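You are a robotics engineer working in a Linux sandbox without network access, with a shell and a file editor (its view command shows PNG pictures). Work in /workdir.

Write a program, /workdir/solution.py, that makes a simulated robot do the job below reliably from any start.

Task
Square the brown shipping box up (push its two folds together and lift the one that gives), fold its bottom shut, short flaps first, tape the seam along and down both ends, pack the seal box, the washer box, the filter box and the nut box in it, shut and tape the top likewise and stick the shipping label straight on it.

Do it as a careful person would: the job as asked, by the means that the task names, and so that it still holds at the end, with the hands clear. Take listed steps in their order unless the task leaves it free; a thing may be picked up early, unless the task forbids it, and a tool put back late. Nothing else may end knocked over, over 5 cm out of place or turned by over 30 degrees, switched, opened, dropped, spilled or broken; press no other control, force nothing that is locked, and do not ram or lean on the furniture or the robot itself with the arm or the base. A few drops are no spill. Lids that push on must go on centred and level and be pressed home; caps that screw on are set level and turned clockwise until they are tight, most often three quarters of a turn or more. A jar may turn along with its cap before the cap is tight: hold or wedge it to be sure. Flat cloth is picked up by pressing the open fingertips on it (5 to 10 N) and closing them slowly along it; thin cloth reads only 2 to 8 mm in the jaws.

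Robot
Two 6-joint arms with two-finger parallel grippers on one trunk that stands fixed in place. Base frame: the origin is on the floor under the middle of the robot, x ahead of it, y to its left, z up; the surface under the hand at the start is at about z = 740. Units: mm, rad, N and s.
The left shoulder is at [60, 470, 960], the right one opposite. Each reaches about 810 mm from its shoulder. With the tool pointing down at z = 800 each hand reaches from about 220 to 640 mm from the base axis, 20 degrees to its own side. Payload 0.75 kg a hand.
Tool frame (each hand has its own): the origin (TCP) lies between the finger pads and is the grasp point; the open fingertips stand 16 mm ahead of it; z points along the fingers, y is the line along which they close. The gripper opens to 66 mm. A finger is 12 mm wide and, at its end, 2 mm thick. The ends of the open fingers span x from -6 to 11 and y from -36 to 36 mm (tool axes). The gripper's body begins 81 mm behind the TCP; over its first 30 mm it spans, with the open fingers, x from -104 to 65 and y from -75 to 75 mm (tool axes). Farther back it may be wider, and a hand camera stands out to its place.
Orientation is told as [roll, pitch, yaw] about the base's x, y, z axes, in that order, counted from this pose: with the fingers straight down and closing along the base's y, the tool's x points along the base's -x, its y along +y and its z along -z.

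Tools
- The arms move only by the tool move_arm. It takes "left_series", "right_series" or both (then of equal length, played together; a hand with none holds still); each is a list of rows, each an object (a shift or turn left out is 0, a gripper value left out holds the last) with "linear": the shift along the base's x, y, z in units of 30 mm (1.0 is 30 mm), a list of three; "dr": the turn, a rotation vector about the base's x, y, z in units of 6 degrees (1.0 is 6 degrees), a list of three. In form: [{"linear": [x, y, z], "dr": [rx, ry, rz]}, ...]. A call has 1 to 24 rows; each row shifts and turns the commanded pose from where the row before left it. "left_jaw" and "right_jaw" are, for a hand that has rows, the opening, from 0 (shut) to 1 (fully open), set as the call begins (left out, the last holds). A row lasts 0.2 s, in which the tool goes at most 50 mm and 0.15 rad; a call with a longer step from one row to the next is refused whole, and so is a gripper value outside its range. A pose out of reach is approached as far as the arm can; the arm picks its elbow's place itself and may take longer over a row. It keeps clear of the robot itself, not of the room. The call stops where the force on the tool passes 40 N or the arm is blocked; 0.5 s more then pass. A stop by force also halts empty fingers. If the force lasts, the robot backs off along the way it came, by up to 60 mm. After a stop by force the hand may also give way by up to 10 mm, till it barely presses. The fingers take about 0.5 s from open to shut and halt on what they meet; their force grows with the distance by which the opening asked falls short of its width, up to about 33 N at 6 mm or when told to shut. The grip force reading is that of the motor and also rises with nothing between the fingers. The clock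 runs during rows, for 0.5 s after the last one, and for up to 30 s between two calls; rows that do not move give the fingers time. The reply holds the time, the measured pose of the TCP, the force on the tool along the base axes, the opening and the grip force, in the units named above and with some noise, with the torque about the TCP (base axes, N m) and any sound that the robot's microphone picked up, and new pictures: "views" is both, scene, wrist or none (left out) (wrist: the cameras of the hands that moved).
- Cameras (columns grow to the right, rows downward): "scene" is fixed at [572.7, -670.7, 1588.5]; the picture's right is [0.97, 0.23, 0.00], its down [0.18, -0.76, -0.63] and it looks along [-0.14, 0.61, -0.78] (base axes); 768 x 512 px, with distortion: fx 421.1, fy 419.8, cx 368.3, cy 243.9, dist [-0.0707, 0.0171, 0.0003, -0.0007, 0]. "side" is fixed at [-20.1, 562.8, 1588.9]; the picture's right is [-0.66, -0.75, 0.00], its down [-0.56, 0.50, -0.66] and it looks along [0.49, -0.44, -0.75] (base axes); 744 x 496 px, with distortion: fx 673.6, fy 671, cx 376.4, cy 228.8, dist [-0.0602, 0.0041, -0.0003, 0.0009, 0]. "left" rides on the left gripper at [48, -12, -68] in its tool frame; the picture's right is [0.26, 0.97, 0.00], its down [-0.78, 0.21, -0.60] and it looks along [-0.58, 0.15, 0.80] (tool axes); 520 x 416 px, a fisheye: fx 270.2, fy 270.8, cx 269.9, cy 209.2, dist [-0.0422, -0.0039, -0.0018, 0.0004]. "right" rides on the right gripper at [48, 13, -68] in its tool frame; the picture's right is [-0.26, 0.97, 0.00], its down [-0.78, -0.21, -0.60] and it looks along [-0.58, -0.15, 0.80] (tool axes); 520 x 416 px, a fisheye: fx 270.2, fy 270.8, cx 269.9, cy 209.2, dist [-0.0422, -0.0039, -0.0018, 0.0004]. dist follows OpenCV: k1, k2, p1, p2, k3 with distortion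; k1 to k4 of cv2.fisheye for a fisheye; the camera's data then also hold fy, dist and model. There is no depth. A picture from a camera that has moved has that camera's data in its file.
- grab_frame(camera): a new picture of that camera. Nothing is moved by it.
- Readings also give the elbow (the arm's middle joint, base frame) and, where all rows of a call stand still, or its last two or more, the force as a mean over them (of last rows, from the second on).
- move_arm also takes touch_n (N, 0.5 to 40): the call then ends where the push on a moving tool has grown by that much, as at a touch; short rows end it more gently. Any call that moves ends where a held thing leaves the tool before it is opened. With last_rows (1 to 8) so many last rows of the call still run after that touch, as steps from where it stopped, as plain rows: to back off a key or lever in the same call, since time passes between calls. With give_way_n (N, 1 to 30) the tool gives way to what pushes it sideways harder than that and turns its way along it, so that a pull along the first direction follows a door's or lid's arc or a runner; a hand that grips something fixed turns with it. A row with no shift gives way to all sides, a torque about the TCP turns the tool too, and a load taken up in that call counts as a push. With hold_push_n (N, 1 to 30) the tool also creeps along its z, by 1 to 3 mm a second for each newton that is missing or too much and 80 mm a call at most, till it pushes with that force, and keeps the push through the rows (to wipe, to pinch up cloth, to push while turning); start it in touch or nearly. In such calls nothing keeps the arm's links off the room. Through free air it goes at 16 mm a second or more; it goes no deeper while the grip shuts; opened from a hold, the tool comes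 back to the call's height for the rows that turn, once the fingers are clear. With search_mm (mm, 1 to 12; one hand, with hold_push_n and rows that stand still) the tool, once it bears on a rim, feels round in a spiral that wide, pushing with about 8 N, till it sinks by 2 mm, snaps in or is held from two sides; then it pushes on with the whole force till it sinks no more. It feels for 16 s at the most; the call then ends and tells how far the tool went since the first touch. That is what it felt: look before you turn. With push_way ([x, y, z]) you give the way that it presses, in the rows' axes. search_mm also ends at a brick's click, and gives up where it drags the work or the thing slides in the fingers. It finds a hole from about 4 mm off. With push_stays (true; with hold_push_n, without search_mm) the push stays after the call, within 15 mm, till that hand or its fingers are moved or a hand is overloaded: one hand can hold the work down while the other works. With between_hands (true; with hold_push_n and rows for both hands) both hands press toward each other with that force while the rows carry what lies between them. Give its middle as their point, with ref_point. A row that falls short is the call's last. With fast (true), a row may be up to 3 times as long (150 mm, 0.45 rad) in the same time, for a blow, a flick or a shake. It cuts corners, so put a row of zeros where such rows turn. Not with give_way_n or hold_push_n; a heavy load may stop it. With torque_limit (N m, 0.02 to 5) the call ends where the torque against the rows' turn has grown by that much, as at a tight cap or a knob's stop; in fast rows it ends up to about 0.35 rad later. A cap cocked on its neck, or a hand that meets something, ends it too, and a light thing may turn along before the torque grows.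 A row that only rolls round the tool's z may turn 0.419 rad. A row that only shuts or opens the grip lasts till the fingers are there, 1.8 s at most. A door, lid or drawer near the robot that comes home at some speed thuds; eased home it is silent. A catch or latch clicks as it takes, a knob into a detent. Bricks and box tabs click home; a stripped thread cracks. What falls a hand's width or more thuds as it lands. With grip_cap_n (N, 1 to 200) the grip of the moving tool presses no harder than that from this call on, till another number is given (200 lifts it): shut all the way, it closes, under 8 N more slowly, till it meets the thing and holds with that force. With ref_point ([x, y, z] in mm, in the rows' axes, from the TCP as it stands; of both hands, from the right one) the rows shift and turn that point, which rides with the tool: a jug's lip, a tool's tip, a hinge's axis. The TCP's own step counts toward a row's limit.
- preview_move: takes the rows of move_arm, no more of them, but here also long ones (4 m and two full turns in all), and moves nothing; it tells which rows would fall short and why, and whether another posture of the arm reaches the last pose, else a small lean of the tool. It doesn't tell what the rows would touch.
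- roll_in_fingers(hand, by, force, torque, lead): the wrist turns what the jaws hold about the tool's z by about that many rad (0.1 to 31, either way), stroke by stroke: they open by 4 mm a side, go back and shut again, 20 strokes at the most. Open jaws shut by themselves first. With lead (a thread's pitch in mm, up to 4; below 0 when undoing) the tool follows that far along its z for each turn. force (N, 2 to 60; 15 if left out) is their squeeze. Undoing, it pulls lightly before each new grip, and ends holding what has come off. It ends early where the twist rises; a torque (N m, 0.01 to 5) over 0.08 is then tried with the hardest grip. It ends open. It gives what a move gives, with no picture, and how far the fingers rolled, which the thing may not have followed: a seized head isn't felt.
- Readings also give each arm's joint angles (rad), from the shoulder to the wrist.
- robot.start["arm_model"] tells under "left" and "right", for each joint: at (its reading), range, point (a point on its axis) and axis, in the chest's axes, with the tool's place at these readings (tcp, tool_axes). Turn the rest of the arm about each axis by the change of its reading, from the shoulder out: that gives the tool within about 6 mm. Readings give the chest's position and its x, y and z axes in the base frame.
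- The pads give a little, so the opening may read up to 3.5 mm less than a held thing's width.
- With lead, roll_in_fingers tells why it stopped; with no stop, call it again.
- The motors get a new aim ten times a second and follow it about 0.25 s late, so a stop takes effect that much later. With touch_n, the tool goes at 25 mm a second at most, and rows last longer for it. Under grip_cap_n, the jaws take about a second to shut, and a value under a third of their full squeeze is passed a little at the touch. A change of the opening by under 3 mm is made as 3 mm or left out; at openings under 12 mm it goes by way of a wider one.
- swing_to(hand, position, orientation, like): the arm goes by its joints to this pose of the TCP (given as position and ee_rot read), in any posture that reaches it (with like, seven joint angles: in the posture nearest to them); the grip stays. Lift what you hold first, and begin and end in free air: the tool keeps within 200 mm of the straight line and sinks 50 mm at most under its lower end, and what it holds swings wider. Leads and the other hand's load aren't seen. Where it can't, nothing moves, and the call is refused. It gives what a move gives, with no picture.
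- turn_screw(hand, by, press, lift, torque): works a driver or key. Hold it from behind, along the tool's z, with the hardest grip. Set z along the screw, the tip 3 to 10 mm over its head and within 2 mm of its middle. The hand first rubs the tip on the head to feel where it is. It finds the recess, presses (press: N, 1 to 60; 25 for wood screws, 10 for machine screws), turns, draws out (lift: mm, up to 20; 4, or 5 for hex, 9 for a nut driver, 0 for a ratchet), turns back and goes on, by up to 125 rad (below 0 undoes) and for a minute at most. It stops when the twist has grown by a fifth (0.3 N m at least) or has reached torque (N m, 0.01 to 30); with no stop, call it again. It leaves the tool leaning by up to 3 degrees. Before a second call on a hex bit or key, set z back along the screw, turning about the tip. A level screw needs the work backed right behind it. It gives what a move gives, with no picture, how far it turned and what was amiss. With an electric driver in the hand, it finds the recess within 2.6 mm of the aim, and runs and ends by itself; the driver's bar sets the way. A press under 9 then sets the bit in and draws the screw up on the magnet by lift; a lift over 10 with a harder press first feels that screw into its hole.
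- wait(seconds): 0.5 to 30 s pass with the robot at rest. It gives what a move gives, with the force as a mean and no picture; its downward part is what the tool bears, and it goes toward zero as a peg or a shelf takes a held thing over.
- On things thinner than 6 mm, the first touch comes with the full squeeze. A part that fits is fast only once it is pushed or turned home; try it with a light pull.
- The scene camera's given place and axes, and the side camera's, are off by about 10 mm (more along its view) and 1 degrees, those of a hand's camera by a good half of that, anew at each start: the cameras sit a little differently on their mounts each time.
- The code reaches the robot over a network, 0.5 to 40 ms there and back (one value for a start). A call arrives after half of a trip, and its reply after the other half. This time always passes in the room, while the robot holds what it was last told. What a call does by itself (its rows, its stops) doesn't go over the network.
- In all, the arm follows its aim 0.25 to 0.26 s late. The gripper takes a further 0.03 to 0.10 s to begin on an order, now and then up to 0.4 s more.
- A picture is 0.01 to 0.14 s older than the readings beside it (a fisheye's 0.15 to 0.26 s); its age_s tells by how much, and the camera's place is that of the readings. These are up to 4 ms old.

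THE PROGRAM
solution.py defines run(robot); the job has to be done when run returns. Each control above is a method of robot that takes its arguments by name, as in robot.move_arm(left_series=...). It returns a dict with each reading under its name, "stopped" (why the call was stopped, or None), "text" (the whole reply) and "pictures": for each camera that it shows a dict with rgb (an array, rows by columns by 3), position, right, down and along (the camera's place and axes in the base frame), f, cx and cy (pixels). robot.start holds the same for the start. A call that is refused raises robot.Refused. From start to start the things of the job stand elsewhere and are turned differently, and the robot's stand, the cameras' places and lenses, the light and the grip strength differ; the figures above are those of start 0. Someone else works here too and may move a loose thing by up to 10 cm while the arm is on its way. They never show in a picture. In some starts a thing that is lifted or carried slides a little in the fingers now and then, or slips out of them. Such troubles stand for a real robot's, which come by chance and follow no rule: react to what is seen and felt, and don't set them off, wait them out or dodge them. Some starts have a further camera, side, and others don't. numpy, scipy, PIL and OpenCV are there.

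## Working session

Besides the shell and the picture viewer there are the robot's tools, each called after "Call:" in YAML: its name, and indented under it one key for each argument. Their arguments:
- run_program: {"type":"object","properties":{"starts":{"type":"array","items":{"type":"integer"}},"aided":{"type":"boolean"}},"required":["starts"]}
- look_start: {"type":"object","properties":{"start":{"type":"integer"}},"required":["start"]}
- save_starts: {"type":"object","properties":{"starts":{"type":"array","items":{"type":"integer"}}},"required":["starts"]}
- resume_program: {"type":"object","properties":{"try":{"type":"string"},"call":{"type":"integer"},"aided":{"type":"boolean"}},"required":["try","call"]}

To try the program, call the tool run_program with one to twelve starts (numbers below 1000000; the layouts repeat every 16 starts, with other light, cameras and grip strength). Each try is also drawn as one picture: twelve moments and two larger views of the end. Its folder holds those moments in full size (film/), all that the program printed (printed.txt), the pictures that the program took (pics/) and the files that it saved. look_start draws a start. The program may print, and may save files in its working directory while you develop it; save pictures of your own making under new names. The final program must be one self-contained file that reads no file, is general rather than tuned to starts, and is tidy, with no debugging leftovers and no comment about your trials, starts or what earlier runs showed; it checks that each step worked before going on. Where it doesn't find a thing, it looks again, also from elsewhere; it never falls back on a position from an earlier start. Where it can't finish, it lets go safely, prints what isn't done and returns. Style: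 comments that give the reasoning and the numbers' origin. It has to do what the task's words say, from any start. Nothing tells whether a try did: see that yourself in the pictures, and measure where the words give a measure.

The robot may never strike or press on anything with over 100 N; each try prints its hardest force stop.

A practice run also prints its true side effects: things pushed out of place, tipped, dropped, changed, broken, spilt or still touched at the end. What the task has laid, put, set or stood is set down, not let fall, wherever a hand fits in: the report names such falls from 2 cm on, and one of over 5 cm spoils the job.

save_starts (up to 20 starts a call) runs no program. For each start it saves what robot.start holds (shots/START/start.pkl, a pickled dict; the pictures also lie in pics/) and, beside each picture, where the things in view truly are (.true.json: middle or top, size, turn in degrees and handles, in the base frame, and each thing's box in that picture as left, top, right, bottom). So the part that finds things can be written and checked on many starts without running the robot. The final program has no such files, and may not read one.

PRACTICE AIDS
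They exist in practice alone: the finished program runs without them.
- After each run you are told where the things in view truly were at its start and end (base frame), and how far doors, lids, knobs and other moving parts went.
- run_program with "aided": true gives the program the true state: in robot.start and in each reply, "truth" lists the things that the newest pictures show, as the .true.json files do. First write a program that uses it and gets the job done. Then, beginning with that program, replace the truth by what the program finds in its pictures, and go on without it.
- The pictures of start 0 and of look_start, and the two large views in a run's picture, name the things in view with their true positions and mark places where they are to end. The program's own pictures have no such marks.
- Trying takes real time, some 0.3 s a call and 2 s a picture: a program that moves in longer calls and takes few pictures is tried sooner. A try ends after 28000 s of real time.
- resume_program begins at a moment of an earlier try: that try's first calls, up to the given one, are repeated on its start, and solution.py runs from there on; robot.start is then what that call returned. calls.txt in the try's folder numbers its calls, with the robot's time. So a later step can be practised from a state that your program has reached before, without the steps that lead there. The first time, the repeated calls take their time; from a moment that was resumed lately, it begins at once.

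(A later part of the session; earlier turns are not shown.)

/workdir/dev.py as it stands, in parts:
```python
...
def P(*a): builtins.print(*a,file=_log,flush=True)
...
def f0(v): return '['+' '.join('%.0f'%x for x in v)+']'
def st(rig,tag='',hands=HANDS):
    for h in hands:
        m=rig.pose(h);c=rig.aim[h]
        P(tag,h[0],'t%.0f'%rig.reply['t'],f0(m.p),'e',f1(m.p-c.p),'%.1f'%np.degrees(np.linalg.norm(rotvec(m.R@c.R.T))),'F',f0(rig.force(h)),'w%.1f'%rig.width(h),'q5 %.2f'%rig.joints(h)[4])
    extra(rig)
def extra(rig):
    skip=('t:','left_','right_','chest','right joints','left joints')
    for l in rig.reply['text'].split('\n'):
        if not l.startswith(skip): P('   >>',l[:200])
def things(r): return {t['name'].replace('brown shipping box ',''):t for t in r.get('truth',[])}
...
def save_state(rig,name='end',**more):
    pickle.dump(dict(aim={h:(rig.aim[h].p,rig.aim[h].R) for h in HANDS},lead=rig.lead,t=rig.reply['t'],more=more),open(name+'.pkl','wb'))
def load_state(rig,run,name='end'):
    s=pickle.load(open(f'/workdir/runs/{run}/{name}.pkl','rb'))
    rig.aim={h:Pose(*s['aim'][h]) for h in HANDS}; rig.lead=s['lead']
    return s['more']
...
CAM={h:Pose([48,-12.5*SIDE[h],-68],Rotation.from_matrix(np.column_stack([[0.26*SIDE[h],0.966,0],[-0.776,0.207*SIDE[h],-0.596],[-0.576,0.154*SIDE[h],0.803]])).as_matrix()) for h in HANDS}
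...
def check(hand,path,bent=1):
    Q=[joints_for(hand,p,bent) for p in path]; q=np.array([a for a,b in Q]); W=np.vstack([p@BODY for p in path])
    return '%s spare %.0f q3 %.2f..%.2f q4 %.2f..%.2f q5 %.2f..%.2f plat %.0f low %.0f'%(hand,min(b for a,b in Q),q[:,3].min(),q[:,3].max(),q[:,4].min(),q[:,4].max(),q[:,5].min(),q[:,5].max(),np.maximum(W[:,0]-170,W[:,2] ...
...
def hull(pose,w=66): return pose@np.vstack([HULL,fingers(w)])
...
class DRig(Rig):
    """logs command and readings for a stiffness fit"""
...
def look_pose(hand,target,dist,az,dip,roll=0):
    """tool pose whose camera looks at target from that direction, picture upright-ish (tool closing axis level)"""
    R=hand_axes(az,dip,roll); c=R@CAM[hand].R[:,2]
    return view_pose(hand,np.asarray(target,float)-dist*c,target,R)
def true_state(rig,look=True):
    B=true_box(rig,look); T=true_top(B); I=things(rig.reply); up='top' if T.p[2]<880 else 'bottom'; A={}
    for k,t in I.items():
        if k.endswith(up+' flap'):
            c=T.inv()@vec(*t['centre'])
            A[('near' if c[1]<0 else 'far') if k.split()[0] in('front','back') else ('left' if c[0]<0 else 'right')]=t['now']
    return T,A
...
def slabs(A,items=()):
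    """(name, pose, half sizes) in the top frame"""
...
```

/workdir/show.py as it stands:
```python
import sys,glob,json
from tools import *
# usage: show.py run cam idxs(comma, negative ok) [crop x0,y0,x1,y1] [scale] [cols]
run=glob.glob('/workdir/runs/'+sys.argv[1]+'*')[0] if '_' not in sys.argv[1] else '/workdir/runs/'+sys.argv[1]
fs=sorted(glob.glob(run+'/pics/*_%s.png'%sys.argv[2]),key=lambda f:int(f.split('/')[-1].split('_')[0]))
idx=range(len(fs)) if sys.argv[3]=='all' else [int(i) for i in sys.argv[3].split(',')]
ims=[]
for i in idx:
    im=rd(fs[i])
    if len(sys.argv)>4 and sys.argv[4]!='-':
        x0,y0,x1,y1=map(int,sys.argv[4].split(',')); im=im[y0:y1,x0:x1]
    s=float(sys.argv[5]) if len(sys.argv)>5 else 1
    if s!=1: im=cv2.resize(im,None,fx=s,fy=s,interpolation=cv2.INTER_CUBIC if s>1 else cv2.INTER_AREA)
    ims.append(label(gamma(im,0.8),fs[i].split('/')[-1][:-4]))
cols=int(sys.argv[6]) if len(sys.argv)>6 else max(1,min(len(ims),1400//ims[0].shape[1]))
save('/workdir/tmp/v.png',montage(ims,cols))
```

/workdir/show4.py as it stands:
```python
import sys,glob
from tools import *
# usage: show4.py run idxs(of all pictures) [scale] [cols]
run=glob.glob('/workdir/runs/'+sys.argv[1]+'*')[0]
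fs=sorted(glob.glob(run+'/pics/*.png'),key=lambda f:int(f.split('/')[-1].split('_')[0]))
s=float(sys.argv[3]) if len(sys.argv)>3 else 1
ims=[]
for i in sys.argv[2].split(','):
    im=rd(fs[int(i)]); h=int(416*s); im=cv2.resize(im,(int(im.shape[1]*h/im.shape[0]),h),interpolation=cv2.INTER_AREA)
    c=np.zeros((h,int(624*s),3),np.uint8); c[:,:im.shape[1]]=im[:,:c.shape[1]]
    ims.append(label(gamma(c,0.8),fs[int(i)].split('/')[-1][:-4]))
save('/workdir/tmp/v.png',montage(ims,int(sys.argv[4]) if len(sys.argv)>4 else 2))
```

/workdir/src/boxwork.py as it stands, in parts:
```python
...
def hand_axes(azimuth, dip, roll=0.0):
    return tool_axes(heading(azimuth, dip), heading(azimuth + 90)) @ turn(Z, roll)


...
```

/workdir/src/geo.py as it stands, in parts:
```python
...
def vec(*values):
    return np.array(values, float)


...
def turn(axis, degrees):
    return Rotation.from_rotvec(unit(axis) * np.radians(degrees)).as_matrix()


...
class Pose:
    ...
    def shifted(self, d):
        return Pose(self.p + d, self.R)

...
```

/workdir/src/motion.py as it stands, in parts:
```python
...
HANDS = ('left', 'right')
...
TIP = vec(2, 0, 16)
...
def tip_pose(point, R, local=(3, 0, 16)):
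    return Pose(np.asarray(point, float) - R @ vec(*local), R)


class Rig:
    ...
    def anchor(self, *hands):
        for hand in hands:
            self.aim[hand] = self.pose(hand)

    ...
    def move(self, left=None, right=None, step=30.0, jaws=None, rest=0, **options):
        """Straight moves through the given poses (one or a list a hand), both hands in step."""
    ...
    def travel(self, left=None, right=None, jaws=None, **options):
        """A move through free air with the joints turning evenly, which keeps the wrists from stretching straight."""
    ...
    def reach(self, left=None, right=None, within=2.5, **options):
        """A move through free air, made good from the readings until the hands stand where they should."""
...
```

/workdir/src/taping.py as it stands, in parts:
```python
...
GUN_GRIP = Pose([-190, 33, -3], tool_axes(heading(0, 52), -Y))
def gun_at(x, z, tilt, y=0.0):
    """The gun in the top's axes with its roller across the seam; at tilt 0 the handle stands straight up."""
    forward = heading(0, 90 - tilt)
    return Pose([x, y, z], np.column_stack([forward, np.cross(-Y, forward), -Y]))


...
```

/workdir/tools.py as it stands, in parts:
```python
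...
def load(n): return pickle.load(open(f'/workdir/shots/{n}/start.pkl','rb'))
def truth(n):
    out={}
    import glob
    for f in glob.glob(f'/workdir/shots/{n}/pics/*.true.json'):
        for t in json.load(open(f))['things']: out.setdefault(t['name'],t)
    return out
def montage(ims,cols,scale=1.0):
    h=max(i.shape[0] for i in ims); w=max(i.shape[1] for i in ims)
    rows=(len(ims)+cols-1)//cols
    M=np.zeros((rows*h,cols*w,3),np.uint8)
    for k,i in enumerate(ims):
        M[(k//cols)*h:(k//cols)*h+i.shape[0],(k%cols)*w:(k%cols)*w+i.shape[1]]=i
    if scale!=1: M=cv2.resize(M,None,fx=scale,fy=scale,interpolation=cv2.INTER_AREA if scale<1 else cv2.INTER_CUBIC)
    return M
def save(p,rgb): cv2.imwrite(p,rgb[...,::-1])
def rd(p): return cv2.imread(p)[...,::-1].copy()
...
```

View /workdir/tmp/v.png

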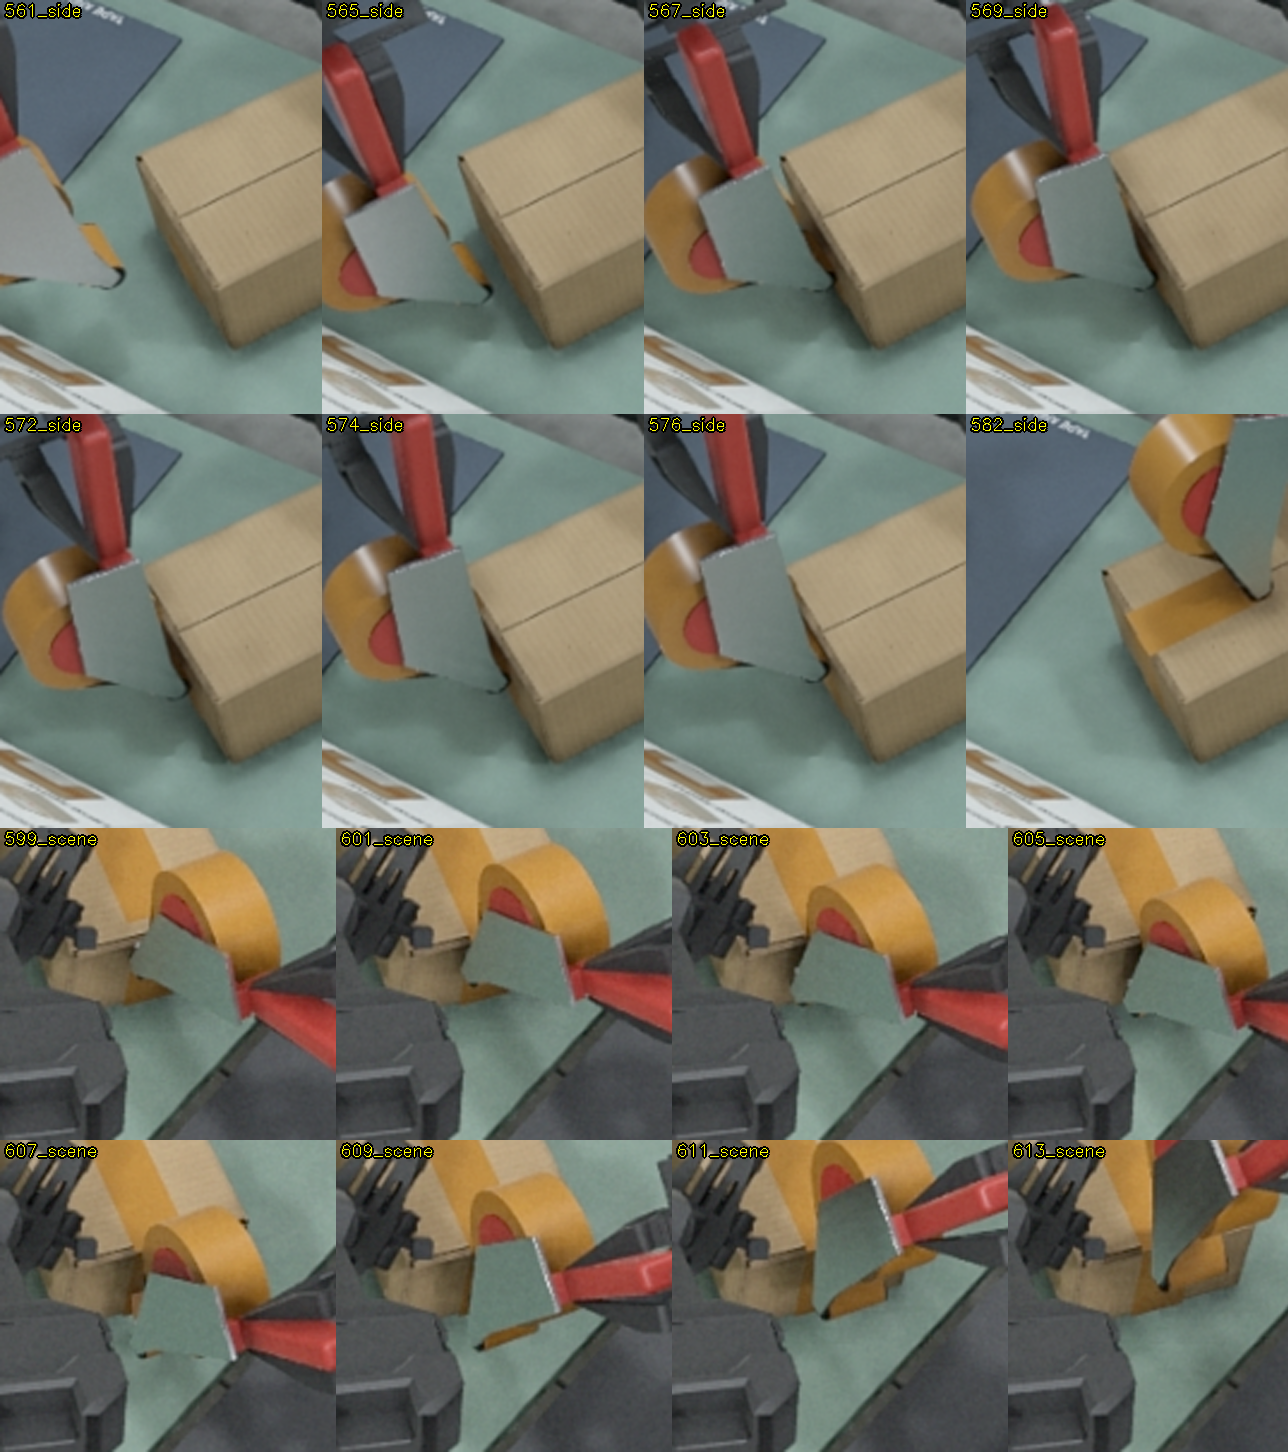

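```bash
cd /workdir; cat > solution.py <<'E'
import sys
sys.path.insert(0,'/workdir')
from dev import *
from taping import *
def run(robot):
    rig=DRig(robot); S=pickle.load(open('/workdir/runs/060_start4/edge.pkl','rb'))['more']; T=Pose(*S['T']); G=Pose(*S['G']); K=Pose(*S['K'])
    rig.move(right=T@gun_at(-60,75,10,-60)@G,left=rig.aim['left'].shifted(vec(-20,40,80)),step=20); extra(rig)
    rig.travel(right=[T@gun_at(140,60,0,-100)@G,(K@GUN_GRIP).shifted(110*Z)])
    rig.reach(right=(K@GUN_GRIP).shifted(50*Z)); rig.reach(right=(K@GUN_GRIP).shifted(2*Z),step=8)
    rig.move(jaws={'right':45},rest=3); rig.move(right=rig.aim['right'].shifted(80*Z))
    T,A=true_state(rig)
    p=look_pose('left',T@vec(-113,0,-30),190,-40,25); P(check('left',[p]))
    rig.travel(left=p,jaws={'left':66}); robot.grab_frame(camera='left'); robot.grab_frame(camera='scene'); robot.grab_frame(camera='side')
    save_state(rig,'taped')
E
cat > tmp/a.py <<'E'
from dev import *
T=Pose([392,-29,845.5],turn(Z,-30.3))
for az,dip in ((-40,25),(-60,20),(-60,35),(-70,25)):
    p=look_pose('left',T@vec(-113,0,-30),190,az,dip); print(check('left',[p]),f0(T.inv()@(p@CAM['left'].p)))
E
./py tmp/a.py
```

```text
left spare 322 q3 -2.22..-2.22 q4 1.02..1.02 q5 2.98..2.98 plat -58 low 764 [-300 2 -65]
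left spare 367 q3 -2.98..-2.98 q4 1.29..1.29 q5 -3.13..-3.13 plat -37 low 747 [-285 64 -81]
left spare 369 q3 -2.96..-2.96 q4 0.72..0.72 q5 3.09..3.09 plat -21 low 798 [-291 68 -32]
left spare 373 q3 2.90..2.90 q4 1.12..1.12 q5 -3.14..-3.14 plat -21 low 764 [-274 95 -65]
```

```bash
cd /workdir; cat > tmp/a.py <<'E'
from dev import *
T=Pose([392,-29,845.5],turn(Z,-30.3))
for az,dip in ((-40,62),(-50,70),(-30,70),(-40,75)):
    p=look_pose('left',T@vec(-113,0,-10),190,az,dip); print(check('left',[p]),f0(T.inv()@(p@CAM['left'].p)),f0(T.inv()@p.p))
E
./py tmp/a.py; sed -i "s/T@vec(-113,0,-30),190,-40,25/T@vec(-113,0,-10),190,-30,70/" solution.py; wc -l runs/060_start4/calls.txt; tail -2 runs/060_start4/calls.txt
```

```text
left spare 249 q3 -0.55..-0.55 q4 0.56..0.56 q5 1.06..1.06 plat 76 low 909 [-284 -1 73] [-208 -1 36]
left spare 230 q3 -0.19..-0.19 q4 0.67..0.67 q5 0.48..0.48 plat 100 low 933 [-269 25 96] [-200 13 48]
left spare 197 q3 -0.35..-0.35 q4 0.82..0.82 q5 1.02..1.02 plat 100 low 933 [-268 -30 96] [-200 -17 48]
left spare 194 q3 -0.18..-0.18 q4 0.85..0.85 q5 0.66..0.66 plat 115 low 948 [-261 -4 109] [-196 -3 56]
555 runs/060_start4/calls.txt
554 802.3 s grab_frame
555 803.3 s wait
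```

Call:
resume_program:
  try: "060_start4"
  call: 555
  aided: true

```text
start 4: the program ran to its end; ended at 826 s after 19 calls; force stops 0; side effects: none; picture: runs/061_start4/film.png
truly, at the start (base frame, mm): brown shipping box middle [410.0, 50.0, 742.0], turned -90.0 degrees; seal box middle [631.0, 421.0, 764.0], turned 150.0 degrees; brown shipping box inside top [365.0, 50.0, 818.0], turned -90.0 degrees; washer box middle [579.0, 336.0, 766.0], turned 145.0 degrees; filter box middle [521.0, 489.0, 763.0], turned 147.0 degrees; nut box middle [468.0, 405.0, 765.0], turned 151.0 degrees; shipping label middle [450.0, -450.0, 821.0], turned -90.0 degrees; brown shipping box back bottom flap middle [321.0, -100.0, 751.0], turned to 0.0 degrees (shut 90.0, open 0.0); brown shipping box back wall middle [410.0, -100.0, 751.0], turned to 178.0 degrees (shut 90.0, open 0.0); brown shipping box front bottom flap middle [321.0, 50.0, 742.0], turned to 0.0 degrees (shut 90.0, open 0.0); brown shipping box left bottom flap middle [325.0, 85.0, 748.0], turned to 0.0 degrees (shut 90.0, open 0.0); brown shipping box back top flap middle [499.0, -100.0, 751.0], turned to 0.0 degrees (shut 90.0, open 0.0); brown shipping box left wall middle [410.0, 85.0, 748.0], turned to 2.0 degrees (shut 90.0, open 0.0); brown shipping box front top flap middle [499.0, 50.0, 742.0], turned to 0.0 degrees (shut 90.0, open 0.0); brown shipping box left top flap middle [495.0, 85.0, 748.0], turned to 0.0 degrees (shut 90.0, open 0.0); red tape gun middle [410.0, -315.0, 775.0], turned 0.0 degrees
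truly, at the end (base frame, mm): brown shipping box middle [350.0, -78.0, 792.0], turned 153.0 degrees; shipping label middle [450.0, -450.0, 821.0], turned -90.0 degrees; red tape gun middle [426.0, -303.0, 775.0], turned 5.0 degrees; brown shipping box right wall middle [286.0, 41.0, 792.0], turned to 90.6 degrees (shut 90.0, open 0.0); tape gun board middle [415.0, -385.0, 743.0], turned -90.0 degrees; brown shipping box right top flap middle [320.0, 23.0, 839.0], turned to 90.5 degrees (shut 90.0, open 0.0); label feeder middle [476.0, -450.0, 783.0], turned -90.0 degrees; brown shipping box front top flap middle [367.0, -44.0, 843.0], turned to 90.3 degrees (shut 90.0, open 0.0); brown shipping box back top flap middle [404.0, 24.0, 843.0], turned to 90.4 degrees (shut 90.0, open 0.0); brown shipping box back wall middle [422.0, 58.0, 792.0], turned to 89.4 degrees (shut 90.0, open 0.0); brown shipping box left top flap middle [451.0, -44.0, 838.0], turned to 92.4 degrees (shut 90.0, open 0.0); brown shipping box left wall middle [485.0, -61.0, 792.0], turned to 90.6 degrees (shut 90.0, open 0.0); shipping box leaflet middle [701.0, -40.0, 873.0], turned -90.0 degrees
truly, parts that move: brown shipping box back bottom flap turns from 90 (shut) to 0 (open) degrees: 0 at the start, 0 to 0 on the way, 0 at the end; brown shipping box back wall turns from 90 (shut) to 0 (open) degrees: 178 at the start, 89.4 to 178 on the way, 89.4 at the end; brown shipping box front bottom flap turns from 90 (shut) to 0 (open) degrees: 0 at the start, 0 to 0 on the way, 0 at the end; brown shipping box left bottom flap turns from 90 (shut) to 0 (open) degrees: 0 at the start, 0 to 0 on the way, 0 at the end; brown shipping box back top flap turns from 90 (shut) to 0 (open) degrees: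 0 at the start, 0 to 90.4 on the way, 90.4 at the end; brown shipping box left wall turns from 90 (shut) to 0 (open) degrees: 2 at the start, 2 to 90.6 on the way, 90.6 at the end; brown shipping box front top flap turns from 90 (shut) to 0 (open) degrees: 0 at the start, 0 to 90.4 on the way, 90.3 at the end; brown shipping box left top flap turns from 90 (shut) to 0 (open) degrees: 0 at the start, 0 to 92.4 on the way, 92.4 at the end
```

```bash
cd /workdir; ./last; ./states; ./py show4.py 061 -3,-2,-1 1 2
```

```text
== 061_start4  (574 calls)
   box [386 -10 792] az -27.2 H [0, 0, 1.0] sh 91 bt=90 ft=90 lt=92 rt=90
left spare 212 q3 -0.36..-0.36 q4 0.80..0.80 q5 1.05..1.05 plat 100 low 933
061_start4 taped@571
```

View /workdir/tmp/v.png

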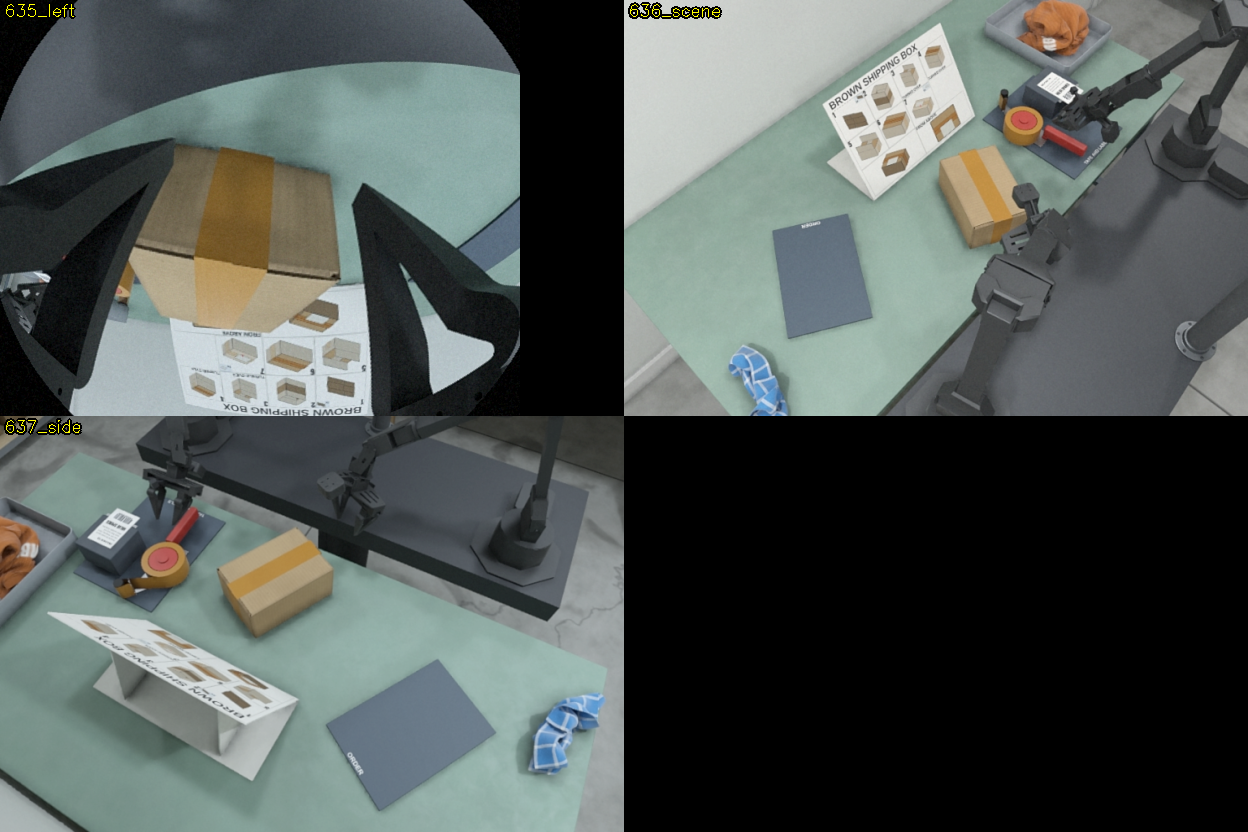

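```bash
cd /workdir; cat > tmp/a.py <<'E'
from tools import *
d='runs/061_start4/pics/'
a=rd(d+'635_left.png')[130:340,140:350][::-1,::-1]; b=rd(d+'637_side.png')[130:270,250:390]
f=lambda i,s:cv2.resize(np.clip((i.astype(float)-20)*1.6,0,255).astype(np.uint8),None,fx=s,fy=s,interpolation=cv2.INTER_CUBIC)
save('tmp/v.png',montage([f(a,3.3),f(b,4.9)],2))
E
./py tmp/a.py
```

```text
(no output)
```

View /workdir/tmp/v.png

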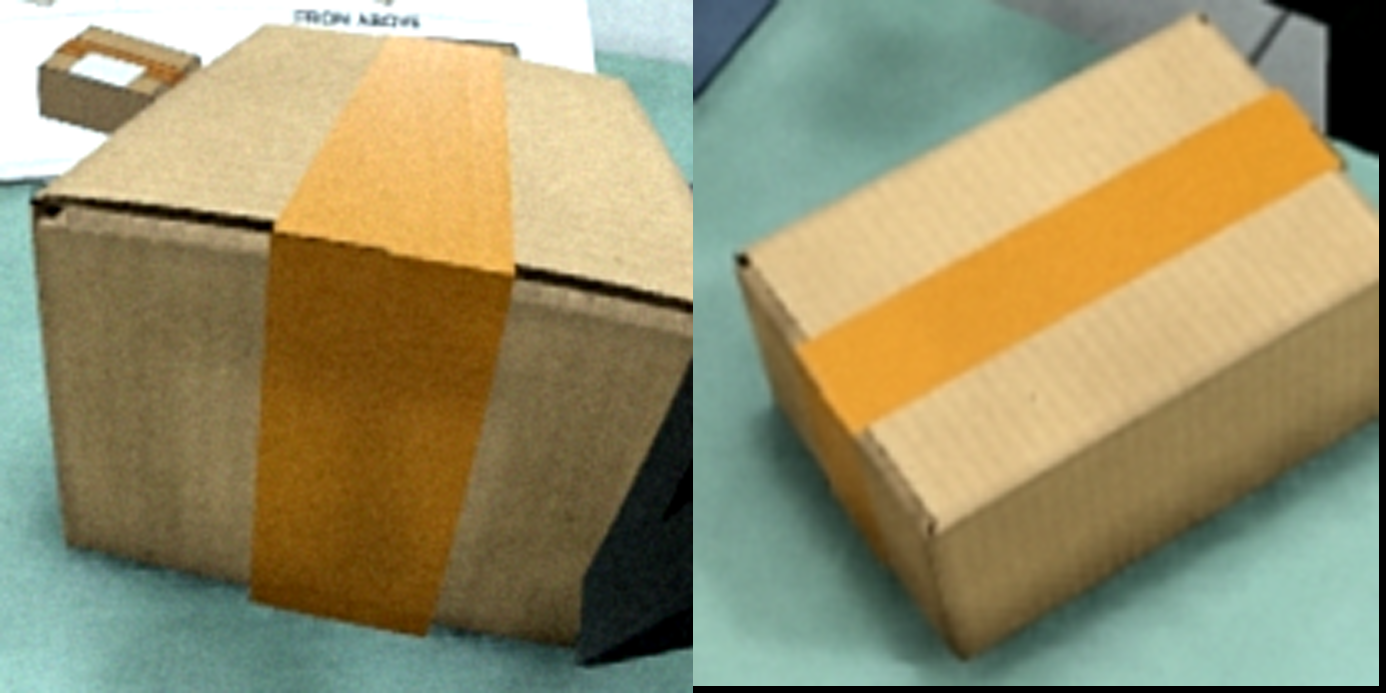

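```bash
cd /workdir; cat > tmp/a.py <<'E'
from dev import *
from tools import truth
L=[]
for s in range(16):
    t=truth(s); l=t.get('shipping label'); f=t.get('label feeder'); g=t.get('red tape gun')
    print(s,l and (l['centre'],l['yaw']),f and (f['centre'],f['size']),g and g['centre'])
    if l: L.append(vec(*l['centre']))
for az in (0,20,40):
 for dip in (15,25,35):
  for roll in (90,-90):
    path=[tip_pose(c+vec(-57+17-b,0,0),hand_axes(az,dip,roll),TIP) for c in L for b in (0,30)]
    print(az,dip,roll,check('right',path,1),'|',check('right',path,-1)[6:])
E
./py tmp/a.py; ./py show4.py 059 4,5 1 2
```

```text
0 ([439.0, -465.0, 821.0], -94.0) None None
1 ([464.0, -464.0, 821.0], -89.0) None None
2 ([487.0, -555.0, 821.0], -87.0) None None
3 ([482.0, -448.0, 821.0], -96.0) None None
4 ([450.0, -450.0, 821.0], -90.0) None [410.0, -315.0, 775.0]
5 ([486.0, -518.0, 821.0], -92.0) None None
6 ([475.0, -368.0, 821.0], -90.0) None [436.0, -233.0, 775.0]
7 ([459.0, -371.0, 821.0], -88.0) None [415.0, -237.0, 775.0]
8 ([543.0, -457.0, 821.0], -87.0) None None
9 ([488.0, -503.0, 821.0], -93.0) None None
10 ([485.0, -515.0, 821.0], -88.0) None None
11 ([499.0, -413.0, 821.0], -86.0) None None
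12 ([450.0, -400.0, 821.0], -90.0) None [410.0, -265.0, 775.0]
13 ([503.0, -499.0, 821.0], -86.0) None None
14 ([450.0, -400.0, 821.0], -90.0) None [411.0, -265.0, 775.0]
15 ([486.0, -560.0, 821.0], -93.0) None None
0 15 90 right spare 357 q3 -3.12..2.99 q4 1.25..1.83 q5 -1.65..-1.39 plat 12 low 774 | spare 357 q3 -0.54..0.65 q4 -1.83..-1.25 q5 1.49..1.75 plat 12 low 774
0 15 -90 right spare 357 q3 -3.09..3.01 q4 1.25..1.82 q5 1.49..1.75 plat 12 low 774 | spare 357 q3 -0.52..0.67 q4 -1.82..-1.25 q5 -1.65..-1.39 plat 12 low 774
0 25 90 right spare 354 q3 -3.12..2.98 q4 0.92..1.38 q5 -1.63..-1.51 plat 39 low 794 | spare 354 q3 -0.53..0.62 q4 -1.38..-0.92 q5 1.51..1.63 plat 39 low 794
0 25 -90 right spare 353 q3 -3.09..3.00 q4 0.92..1.37 q5 1.51..1.63 plat 39 low 794 | spare 353 q3 -0.51..0.64 q4 -1.37..-0.92 q5 -1.63..-1.51 plat 39 low 794
0 35 90 right spare 339 q3 -3.12..2.96 q4 0.58..0.90 q5 -1.76..-1.39 plat 54 low 815 | spare 339 q3 -0.58..0.66 q4 -0.90..-0.58 q5 1.38..1.76 plat 54 low 815
0 35 -90 right spare 339 q3 -3.09..2.98 q4 0.58..0.90 q5 1.37..1.75 plat 54 low 815 | spare 339 q3 -0.55..0.68 q4 -0.90..-0.58 q5 -1.77..-1.39 plat 54 low 815
20 15 90 right spare 338 q3 1.99..2.99 q4 1.21..1.66 q5 -1.83..-1.47 plat 13 low 774 | spare 338 q3 -1.15..-0.15 q4 -1.66..-1.21 q5 1.31..1.67 plat 13 low 774
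20 15 -90 right spare 340 q3 2.00..3.02 q4 1.21..1.67 q5 1.31..1.66 plat 8 low 774 | spare 340 q3 -1.14..-0.12 q4 -1.67..-1.21 q5 -1.84..-1.48 plat 8 low 774
20 25 90 right spare 336 q3 1.96..3.00 q4 0.92..1.26 q5 -1.66..-1.33 plat 39 low 794 | spare 336 q3 -1.18..-0.14 q4 -1.26..-0.92 q5 1.48..1.81 plat 39 low 794
20 25 -90 right spare 338 q3 1.98..3.03 q4 0.92..1.27 q5 1.47..1.80 plat 33 low 794 | spare 338 q3 -1.16..-0.11 q4 -1.27..-0.92 q5 -1.67..-1.34 plat 33 low 794
20 35 90 right spare 324 q3 1.87..3.00 q4 0.63..0.87 q5 -1.54..-1.12 plat 53 low 815 | spare 324 q3 -1.27..-0.15 q4 -0.87..-0.63 q5 1.60..2.02 plat 53 low 815
20 35 -90 right spare 326 q3 1.89..3.02 q4 0.63..0.87 q5 1.59..2.01 plat 53 low 815 | spare 326 q3 -1.25..-0.12 q4 -0.87..-0.63 q5 -1.55..-1.14 plat 53 low 815
40 15 90 right spare 275 q3 1.52..2.29 q4 1.19..1.40 q5 -1.71..-1.25 plat 15 low 774 | spare 275 q3 -1.62..-0.85 q4 -1.40..-1.19 q5 1.44..1.89 plat 15 low 774
40 15 -90 right spare 279 q3 1.53..2.30 q4 1.20..1.41 q5 1.42..1.88 plat 6 low 774 | spare 279 q3 -1.61..-0.84 q4 -1.41..-1.20 q5 -1.72..-1.26 plat 6 low 774
40 25 90 right spare 281 q3 1.47..2.29 q4 0.98..1.14 q5 -1.55..-1.12 plat 42 low 794 | spare 281 q3 -1.67..-0.85 q4 -1.14..-0.98 q5 1.59..2.02 plat 42 low 794
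40 25 -90 right spare 284 q3 1.48..2.30 q4 0.98..1.14 q5 1.58..2.01 plat 33 low 794 | spare 284 q3 -1.67..-0.84 q4 -1.14..-0.98 q5 -1.56..-1.13 plat 33 low 794
40 35 90 right spare 280 q3 1.38..2.22 q4 0.75..0.98 q5 -1.35..-0.95 plat 70 low 815 | spare 280 q3 -1.76..-0.92 q4 -0.98..-0.75 q5 1.79..2.20 plat 70 low 815
40 35 -90 right spare 284 q3 1.38..2.24 q4 0.75..0.97 q5 1.78..2.18 plat 44 low 815 | spare 284 q3 -1.76..-0.90 q4 -0.97..-0.75 q5 -1.36..-0.96 plat 44 low 815
```

```bash
cd /workdir; cat > exp5.py <<'E'
from dev import *
from taping import *
def label_grip(az=40,dip=18,roll=90,x=-46,y=-24):
    return tip_pose(vec(x,y,0),hand_axes(az,dip,roll),(2,0,12))
if __name__=='__main__':
    T=Pose([386,-10,845.5],turn(Z,-27)); T=Pose([395,-28,845.5],turn(Z,-32))
    for az in (25,40,60):
      for roll in (90,-90):
        G=label_grip(az,18,roll)
        print(az,roll,f0(100*G.R[:,0]),check('right',[Pose(c)@G for c in ((439,-465,821),(475,-368,821),(486,-560,821),(543,-457,821))]),'|',check('right',[T@Pose([0,-33,z])@G for z in (5,50)]))
E
./py exp5.py
cat > solution.py <<'E'
import sys
sys.path.insert(0,'/workdir')
from exp5 import *
def run(robot):
    rig=DRig(robot); load_state(rig,'061_start4','taped'); rig.anchor(*HANDS)
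    T,A=true_state(rig); Lb=Pose([450,-450,821]); G=label_grip(40,18,90)
    def see(tag,cams=('scene','side')):
        for c in cams: robot.grab_frame(camera=c)
        rig.reply=robot.wait(seconds=0.5); t=things(rig.reply).get('shipping label'); st(rig,tag,['right']); P('    ',t and (t['centre'],t['size'],t['yaw'],t['tilt'],t['foot_top_z']))
    p=Lb@G; back=p@Pose([0,0,-50])
    rig.travel(right=[rig.aim['right'].shifted(60*Z),back.shifted(90*Z)],jaws={'right':30})
    rig.reach(right=back); see('back',('right',))
    rig.reach(right=p,step=10); see('at',('right','scene','side'))
    save_state(rig,'at')
    rig.move(jaws={'right':0},rest=4); see('shut',('right','scene','side'))
    rig.move(right=p.shifted(vec(0,0,15)),step=5); see('up15')
    rig.move(right=p.shifted(vec(0,0,45)),step=8); see('up45')
    rig.move(right=p.shifted(vec(-20,0,110)),step=12); see('up110',('right','scene','side'))
    save_state(rig,'held')
E
```

```text
25 90 [-42 91 -0] right spare 314 q3 1.83..2.67 q4 1.12..1.31 q5 -1.64..-1.34 plat 25 low 778 | right spare 158 q3 -1.38..-1.35 q4 1.32..1.34 q5 -2.42..-2.32 plat 18 low 808
25 -90 [42 -91 -0] right spare 318 q3 1.84..2.69 q4 1.12..1.32 q5 1.49..1.79 plat 25 low 778 | right spare 154 q3 -1.37..-1.35 q4 1.32..1.34 q5 0.71..0.81 plat 18 low 808
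40 90 [-64 77 -0] right spare 264 q3 1.50..2.19 q4 1.14..1.26 q5 -1.52..-1.18 plat 34 low 778 | right spare 210 q3 -1.65..-1.60 q4 1.13..1.14 q5 -2.31..-2.19 plat 18 low 808
40 -90 [64 -77 -0] right spare 268 q3 1.50..2.20 q4 1.15..1.26 q5 1.61..1.95 plat 31 low 778 | right spare 206 q3 -1.64..-1.59 q4 1.14..1.14 q5 0.82..0.94 plat 18 low 808
60 90 [-87 50 -0] right spare 196 q3 1.17..1.67 q4 1.22..1.44 q5 -1.32..-1.04 plat 79 low 778 | right spare 269 q3 -2.16..-2.08 q4 0.91..0.98 q5 -2.09..-1.96 plat 27 low 808
60 -90 [87 -50 -0] right spare 200 q3 1.17..1.67 q4 1.22..1.44 q5 1.81..2.09 plat 47 low 778 | right spare 266 q3 -2.14..-2.06 q4 0.91..0.98 q5 1.04..1.18 plat 25 low 808
```

Call:
resume_program:
  try: "061_start4"
  call: 571
  aided: true

```text
start 4: the program ran to its end; ended at 852 s after 32 calls; force stops 0; side effects: ct label is still touched; picture: runs/062_start4/film.png
truly, at the start (base frame, mm): brown shipping box middle [410.0, 50.0, 742.0], turned -90.0 degrees; seal box middle [631.0, 421.0, 764.0], turned 150.0 degrees; brown shipping box inside top [365.0, 50.0, 818.0], turned -90.0 degrees; washer box middle [579.0, 336.0, 766.0], turned 145.0 degrees; filter box middle [521.0, 489.0, 763.0], turned 147.0 degrees; nut box middle [468.0, 405.0, 765.0], turned 151.0 degrees; shipping label middle [450.0, -450.0, 821.0], turned -90.0 degrees; brown shipping box back bottom flap middle [321.0, -100.0, 751.0], turned to 0.0 degrees (shut 90.0, open 0.0); brown shipping box back wall middle [410.0, -100.0, 751.0], turned to 178.0 degrees (shut 90.0, open 0.0); brown shipping box front bottom flap middle [321.0, 50.0, 742.0], turned to 0.0 degrees (shut 90.0, open 0.0); brown shipping box left bottom flap middle [325.0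, 85.0, 748.0], turned to 0.0 degrees (shut 90.0, open 0.0); brown shipping box back top flap middle [499.0, -100.0, 751.0], turned to 0.0 degrees (shut 90.0, open 0.0); brown shipping box left wall middle [410.0, 85.0, 748.0], turned to 2.0 degrees (shut 90.0, open 0.0); brown shipping box front top flap middle [499.0, 50.0, 742.0], turned to 0.0 degrees (shut 90.0, open 0.0); brown shipping box left top flap middle [495.0, 85.0, 748.0], turned to 0.0 degrees (shut 90.0, open 0.0); red tape gun middle [410.0, -315.0, 775.0], turned 0.0 degrees
truly, at the end (base frame, mm): brown shipping box middle [350.0, -78.0, 792.0], turned 153.0 degrees; shipping label middle [424.0, -452.0, 903.0], turned -88.0 degrees; brown shipping box right wall middle [286.0, 41.0, 792.0], turned to 90.6 degrees (shut 90.0, open 0.0); brown shipping box right top flap middle [320.0, 23.0, 839.0], turned to 90.5 degrees (shut 90.0, open 0.0); brown shipping box right bottom flap middle [320.0, 23.0, 745.0], turned to 89.7 degrees (shut 90.0, open 0.0); label feeder middle [476.0, -450.0, 783.0], turned -90.0 degrees; brown shipping box front top flap middle [367.0, -44.0, 843.0], turned to 90.3 degrees (shut 90.0, open 0.0); brown shipping box back top flap middle [404.0, 24.0, 843.0], turned to 90.4 degrees (shut 90.0, open 0.0); tape gun board middle [415.0, -385.0, 743.0], turned -90.0 degrees; brown shipping box back wall middle [422.0, 58.0, 792.0], turned to 89.4 degrees (shut 90.0, open 0.0); red tape gun middle [422.0, -306.0, 775.0], turned 4.0 degrees; brown shipping box left top flap middle [451.0, -44.0, 838.0], turned to 92.4 degrees (shut 90.0, open 0.0); brown shipping box left wall middle [485.0, -61.0, 792.0], turned to 90.6 degrees (shut 90.0, open 0.0); work t-shirt middle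 [640.0, -709.0, 786.0], its own corners (two of the hem, then the upper outer ends) [[642.0, -832.0, 748.0], [620.0, -694.0, 745.0], [766.0, -801.0, 746.0], [578.0, -782.0, 745.0]], the middle of its top edge [670.0, -580.0, 748.0], 13% lying open; laundry tub middle [660.0, -700.0, 770.0], turned 0.0 degrees
truly, parts that move: brown shipping box back bottom flap turns from 90 (shut) to 0 (open) degrees: 0 at the start, 0 to 0 on the way, 0 at the end; brown shipping box back wall turns from 90 (shut) to 0 (open) degrees: 178 at the start, 89.4 to 178 on the way, 89.4 at the end; brown shipping box front bottom flap turns from 90 (shut) to 0 (open) degrees: 0 at the start, 0 to 0 on the way, 0 at the end; brown shipping box left bottom flap turns from 90 (shut) to 0 (open) degrees: 0 at the start, 0 to 0 on the way, 0 at the end; brown shipping box back top flap turns from 90 (shut) to 0 (open) degrees: 0 at the start, 0 to 90.4 on the way, 90.4 at the end; brown shipping box left wall turns from 90 (shut) to 0 (open) degrees: 2 at the start, 2 to 90.6 on the way, 90.6 at the end; brown shipping box front top flap turns from 90 (shut) to 0 (open) degrees: 0 at the start, 0 to 90.3 on the way, 90.3 at the end; brown shipping box left top flap turns from 90 (shut) to 0 (open) degrees: 0 at the start, 0 to 92.4 on the way, 92.4 at the end
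```

```bash
cd /workdir; ./last; ./states; ./py show.py 062 scene 1,2,3,4,5 490,40,650,180 2 5; cp tmp/v.png tmp/v1.png;  ./py show.py 062 side 1,2,3,4,5 40,30,220,190 1.78 5; cp tmp/v.png tmp/v2.png; ./py show.py 062 right all - 0.77 4; cat > stack.py <<'E'
import cv2,numpy as np,sys
ims=[cv2.imread('/workdir/tmp/%s.png'%n) for n in sys.argv[1:]];w=max(i.shape[1] for i in ims)
cv2.imwrite('/workdir/tmp/v.png',np.vstack([np.pad(i,((0,0),(0,w-i.shape[1]),(0,0))) for i in ims]))
E
python3 stack.py v1 v2 v
```

```text
== 062_start4  (603 calls)
   box [386 -10 792] az -27.2 H [0, 0, 1.0] sh 91 rb=90 bt=90 ft=90 lt=92 rt=90
back r t838 [360 -516 839] e [0.3 -0.2 -1.1] 0.1 F [-2 2 4] w29.7 q5 1.24
     ([450.0, -450.0, 821.0], [76.0, 114.0, 0.0], -90.0, 0, [820.0, 822.0])
at r t842 [396 -482 824] e [0.1 -0.4 -0.9] 0.1 F [-2 4 5] w29.7 q5 1.25
     ([450.0, -450.0, 821.0], [76.0, 114.0, 0.0], -90.0, 0, [820.0, 822.0])
shut r t844 [397 -483 829] e [1.5 -0.9 4.3] 1.5 F [-5 -0 8] w0.7 q5 1.27
     ([450.0, -450.0, 826.0], [76.0, 114.0, 0.0], -90.0, 0, [821.0, 831.0])
up15 r t847 [395 -481 837] e [-1.6 1.9 -2.7] 0.4 F [4 -0 -6] w0.2 q5 1.22
     ([448.0, -447.0, 830.0], [76.0, 114.0, 0.0], -88.0, 9, [821.0, 839.0])
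up45 r t849 [396 -482 866] e [-0.4 1.3 -3.2] 0.4 F [2 -2 -7] w0.2 q5 1.20
     ([446.0, -451.0, 845.0], [76.0, 114.0, 0.0], -88.0, 23, [821.0, 869.0])
up110 r t852 [377 -481 933] e [0.3 2.0 -1.4] 0.6 F [4 -2 -3] w0.2 q5 1.19
     ([424.0, -452.0, 903.0], [76.0, 114.0, 0.0], -88.0, 31, [871.0, 935.0])
062_start4 at@585 held@603
```

View /workdir/tmp/v.png

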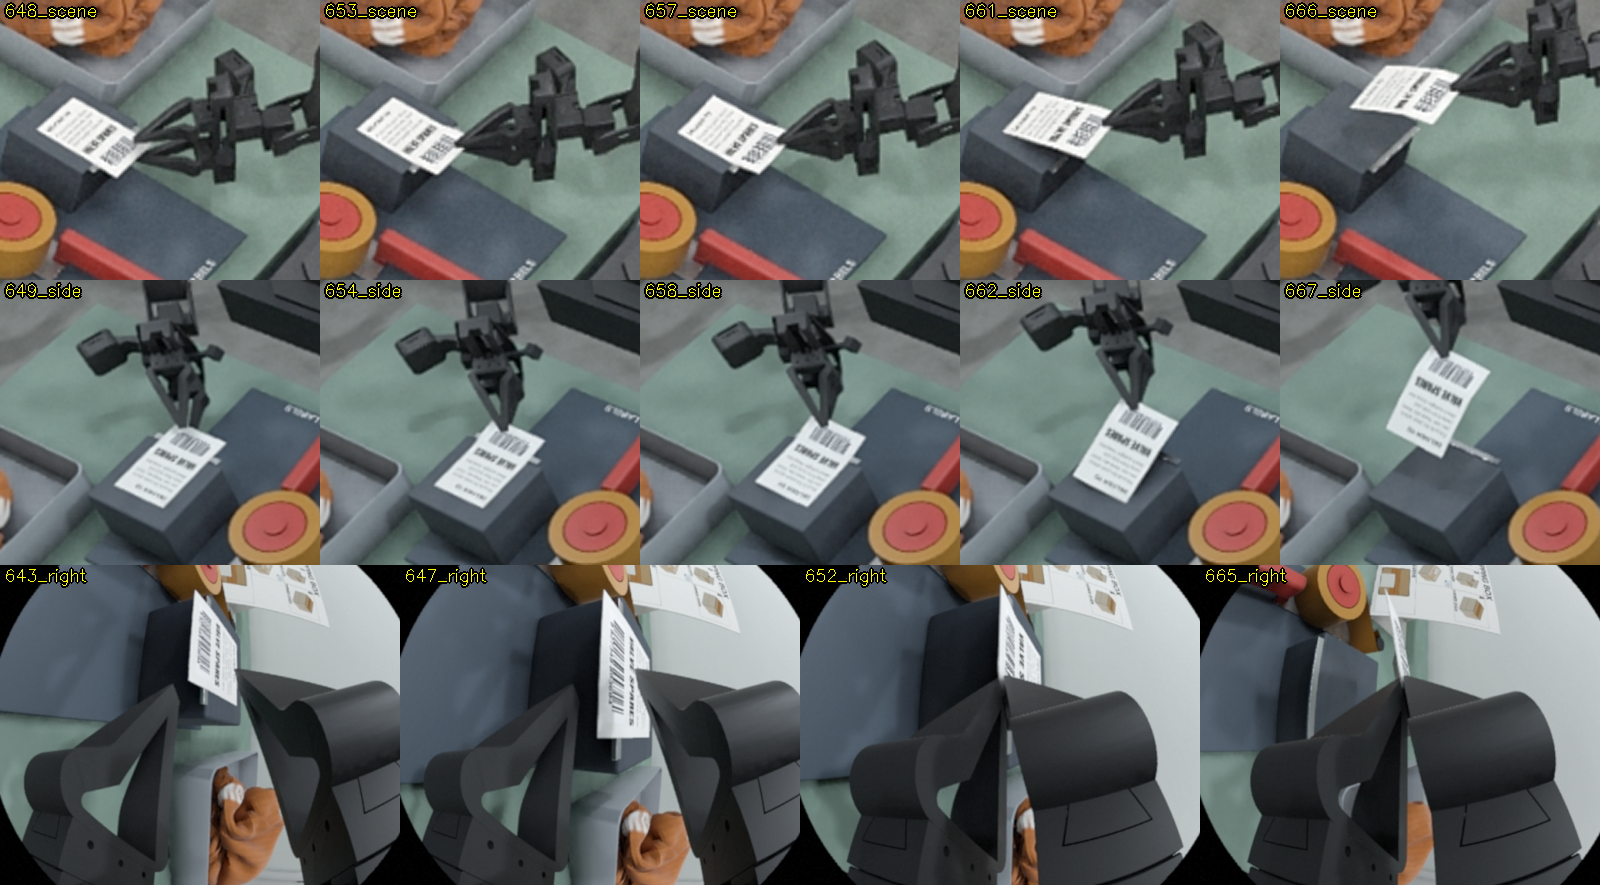

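```bash
cd /workdir; cat >> exp5.py <<'E'
def label_grip(dip=20,az=40,x=-46,y=-24):
    return tip_pose(vec(x,y,0),turn(Y,dip)@hand_axes(az,0,90),(2,0,11))
if __name__=='__main__':
    G=label_grip(); print(check('right',[Pose(c)@G for c in ((439,-465,821),(475,-368,821),(486,-560,821),(543,-457,821))]))
    for d in (10,15,20): print(check('right',[T@Pose([0,-33,z])@label_grip(d) for z in (3,50)]),cl(hull(Pose([0,-33,3])@label_grip(d),12),slabs(dict(near=90,far=90))))
E
./py exp5.py | tail -4
cat > solution.py <<'E'
import sys
sys.path.insert(0,'/workdir')
from exp5 import *
def run(robot):
    rig=DRig(robot); load_state(rig,'061_start4','taped'); rig.anchor(*HANDS)
    T,A=true_state(rig); Lb=Pose([450,-450,821]); G=label_grip()
    def see(tag,cams=('scene','side')):
        for c in cams: robot.grab_frame(camera=c)
        rig.reply=robot.wait(seconds=0.5); t=things(rig.reply).get('shipping label'); st(rig,tag,['right']); P('    ',t and (f0(T.inv()@vec(*t['centre'])),t['yaw'],t['tilt'],t['foot_top_z']))
    p=Lb@G; back=p@Pose([0,0,-50])
    rig.move(right=rig.aim['right'].shifted(60*Z))
    rig.travel(right=back.shifted(90*Z),left=look_pose('left',T@vec(0,-30,0),230,-60,80),jaws={'right':30})
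    rig.reach(right=back)
    rig.reach(right=p,step=10)
    rig.move(jaws={'right':0},rest=4); see('shut',())
    rig.move(right=[p.shifted(vec(0,0,45)),p.shifted(vec(-20,0,130))],step=12); see('up',('scene',))
    at=lambda x,z,d=14:T@Pose([x,-33,z])@label_grip(d)
    rig.travel(right=at(12,100)); rig.reach(right=at(12,62)); see('over',('left','scene','side'))
    save_state(rig,'over',T=(T.p,T.R))
    rig.reach(right=at(11,42),step=6); see('42',('left',))
    rig.reach(right=at(3,22),step=6); see('22',('left',))
    rig.reach(right=at(0,6),step=6); see('6',('left','scene','side'))
    save_state(rig,'down',T=(T.p,T.R))
    rig.move(jaws={'right':14},rest=3); see('open',('left',))
    rig.move(right=at(0,6)@Pose([0,0,-40]),step=6); see('out',('left','scene','side'))
    save_state(rig,'laid',T=(T.p,T.R))
E
```

```text
right spare 256 q3 1.49..2.14 q4 1.21..1.32 q5 -1.31..-0.97 plat 29 low 770
right spare 207 q3 -1.77..-1.75 q4 1.29..1.31 q5 -2.05..-1.95 plat 6 low 784 leftW:5 nearW:-2 near:-2
right spare 211 q3 -1.75..-1.71 q4 1.22..1.24 q5 -2.03..-1.92 plat 9 low 791 leftW:5 nearW:-2 near:-2
right spare 215 q3 -1.72..-1.68 q4 1.15..1.17 q5 -2.02..-1.90 plat 12 low 797 leftW:5 nearW:-2 near:-2
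```

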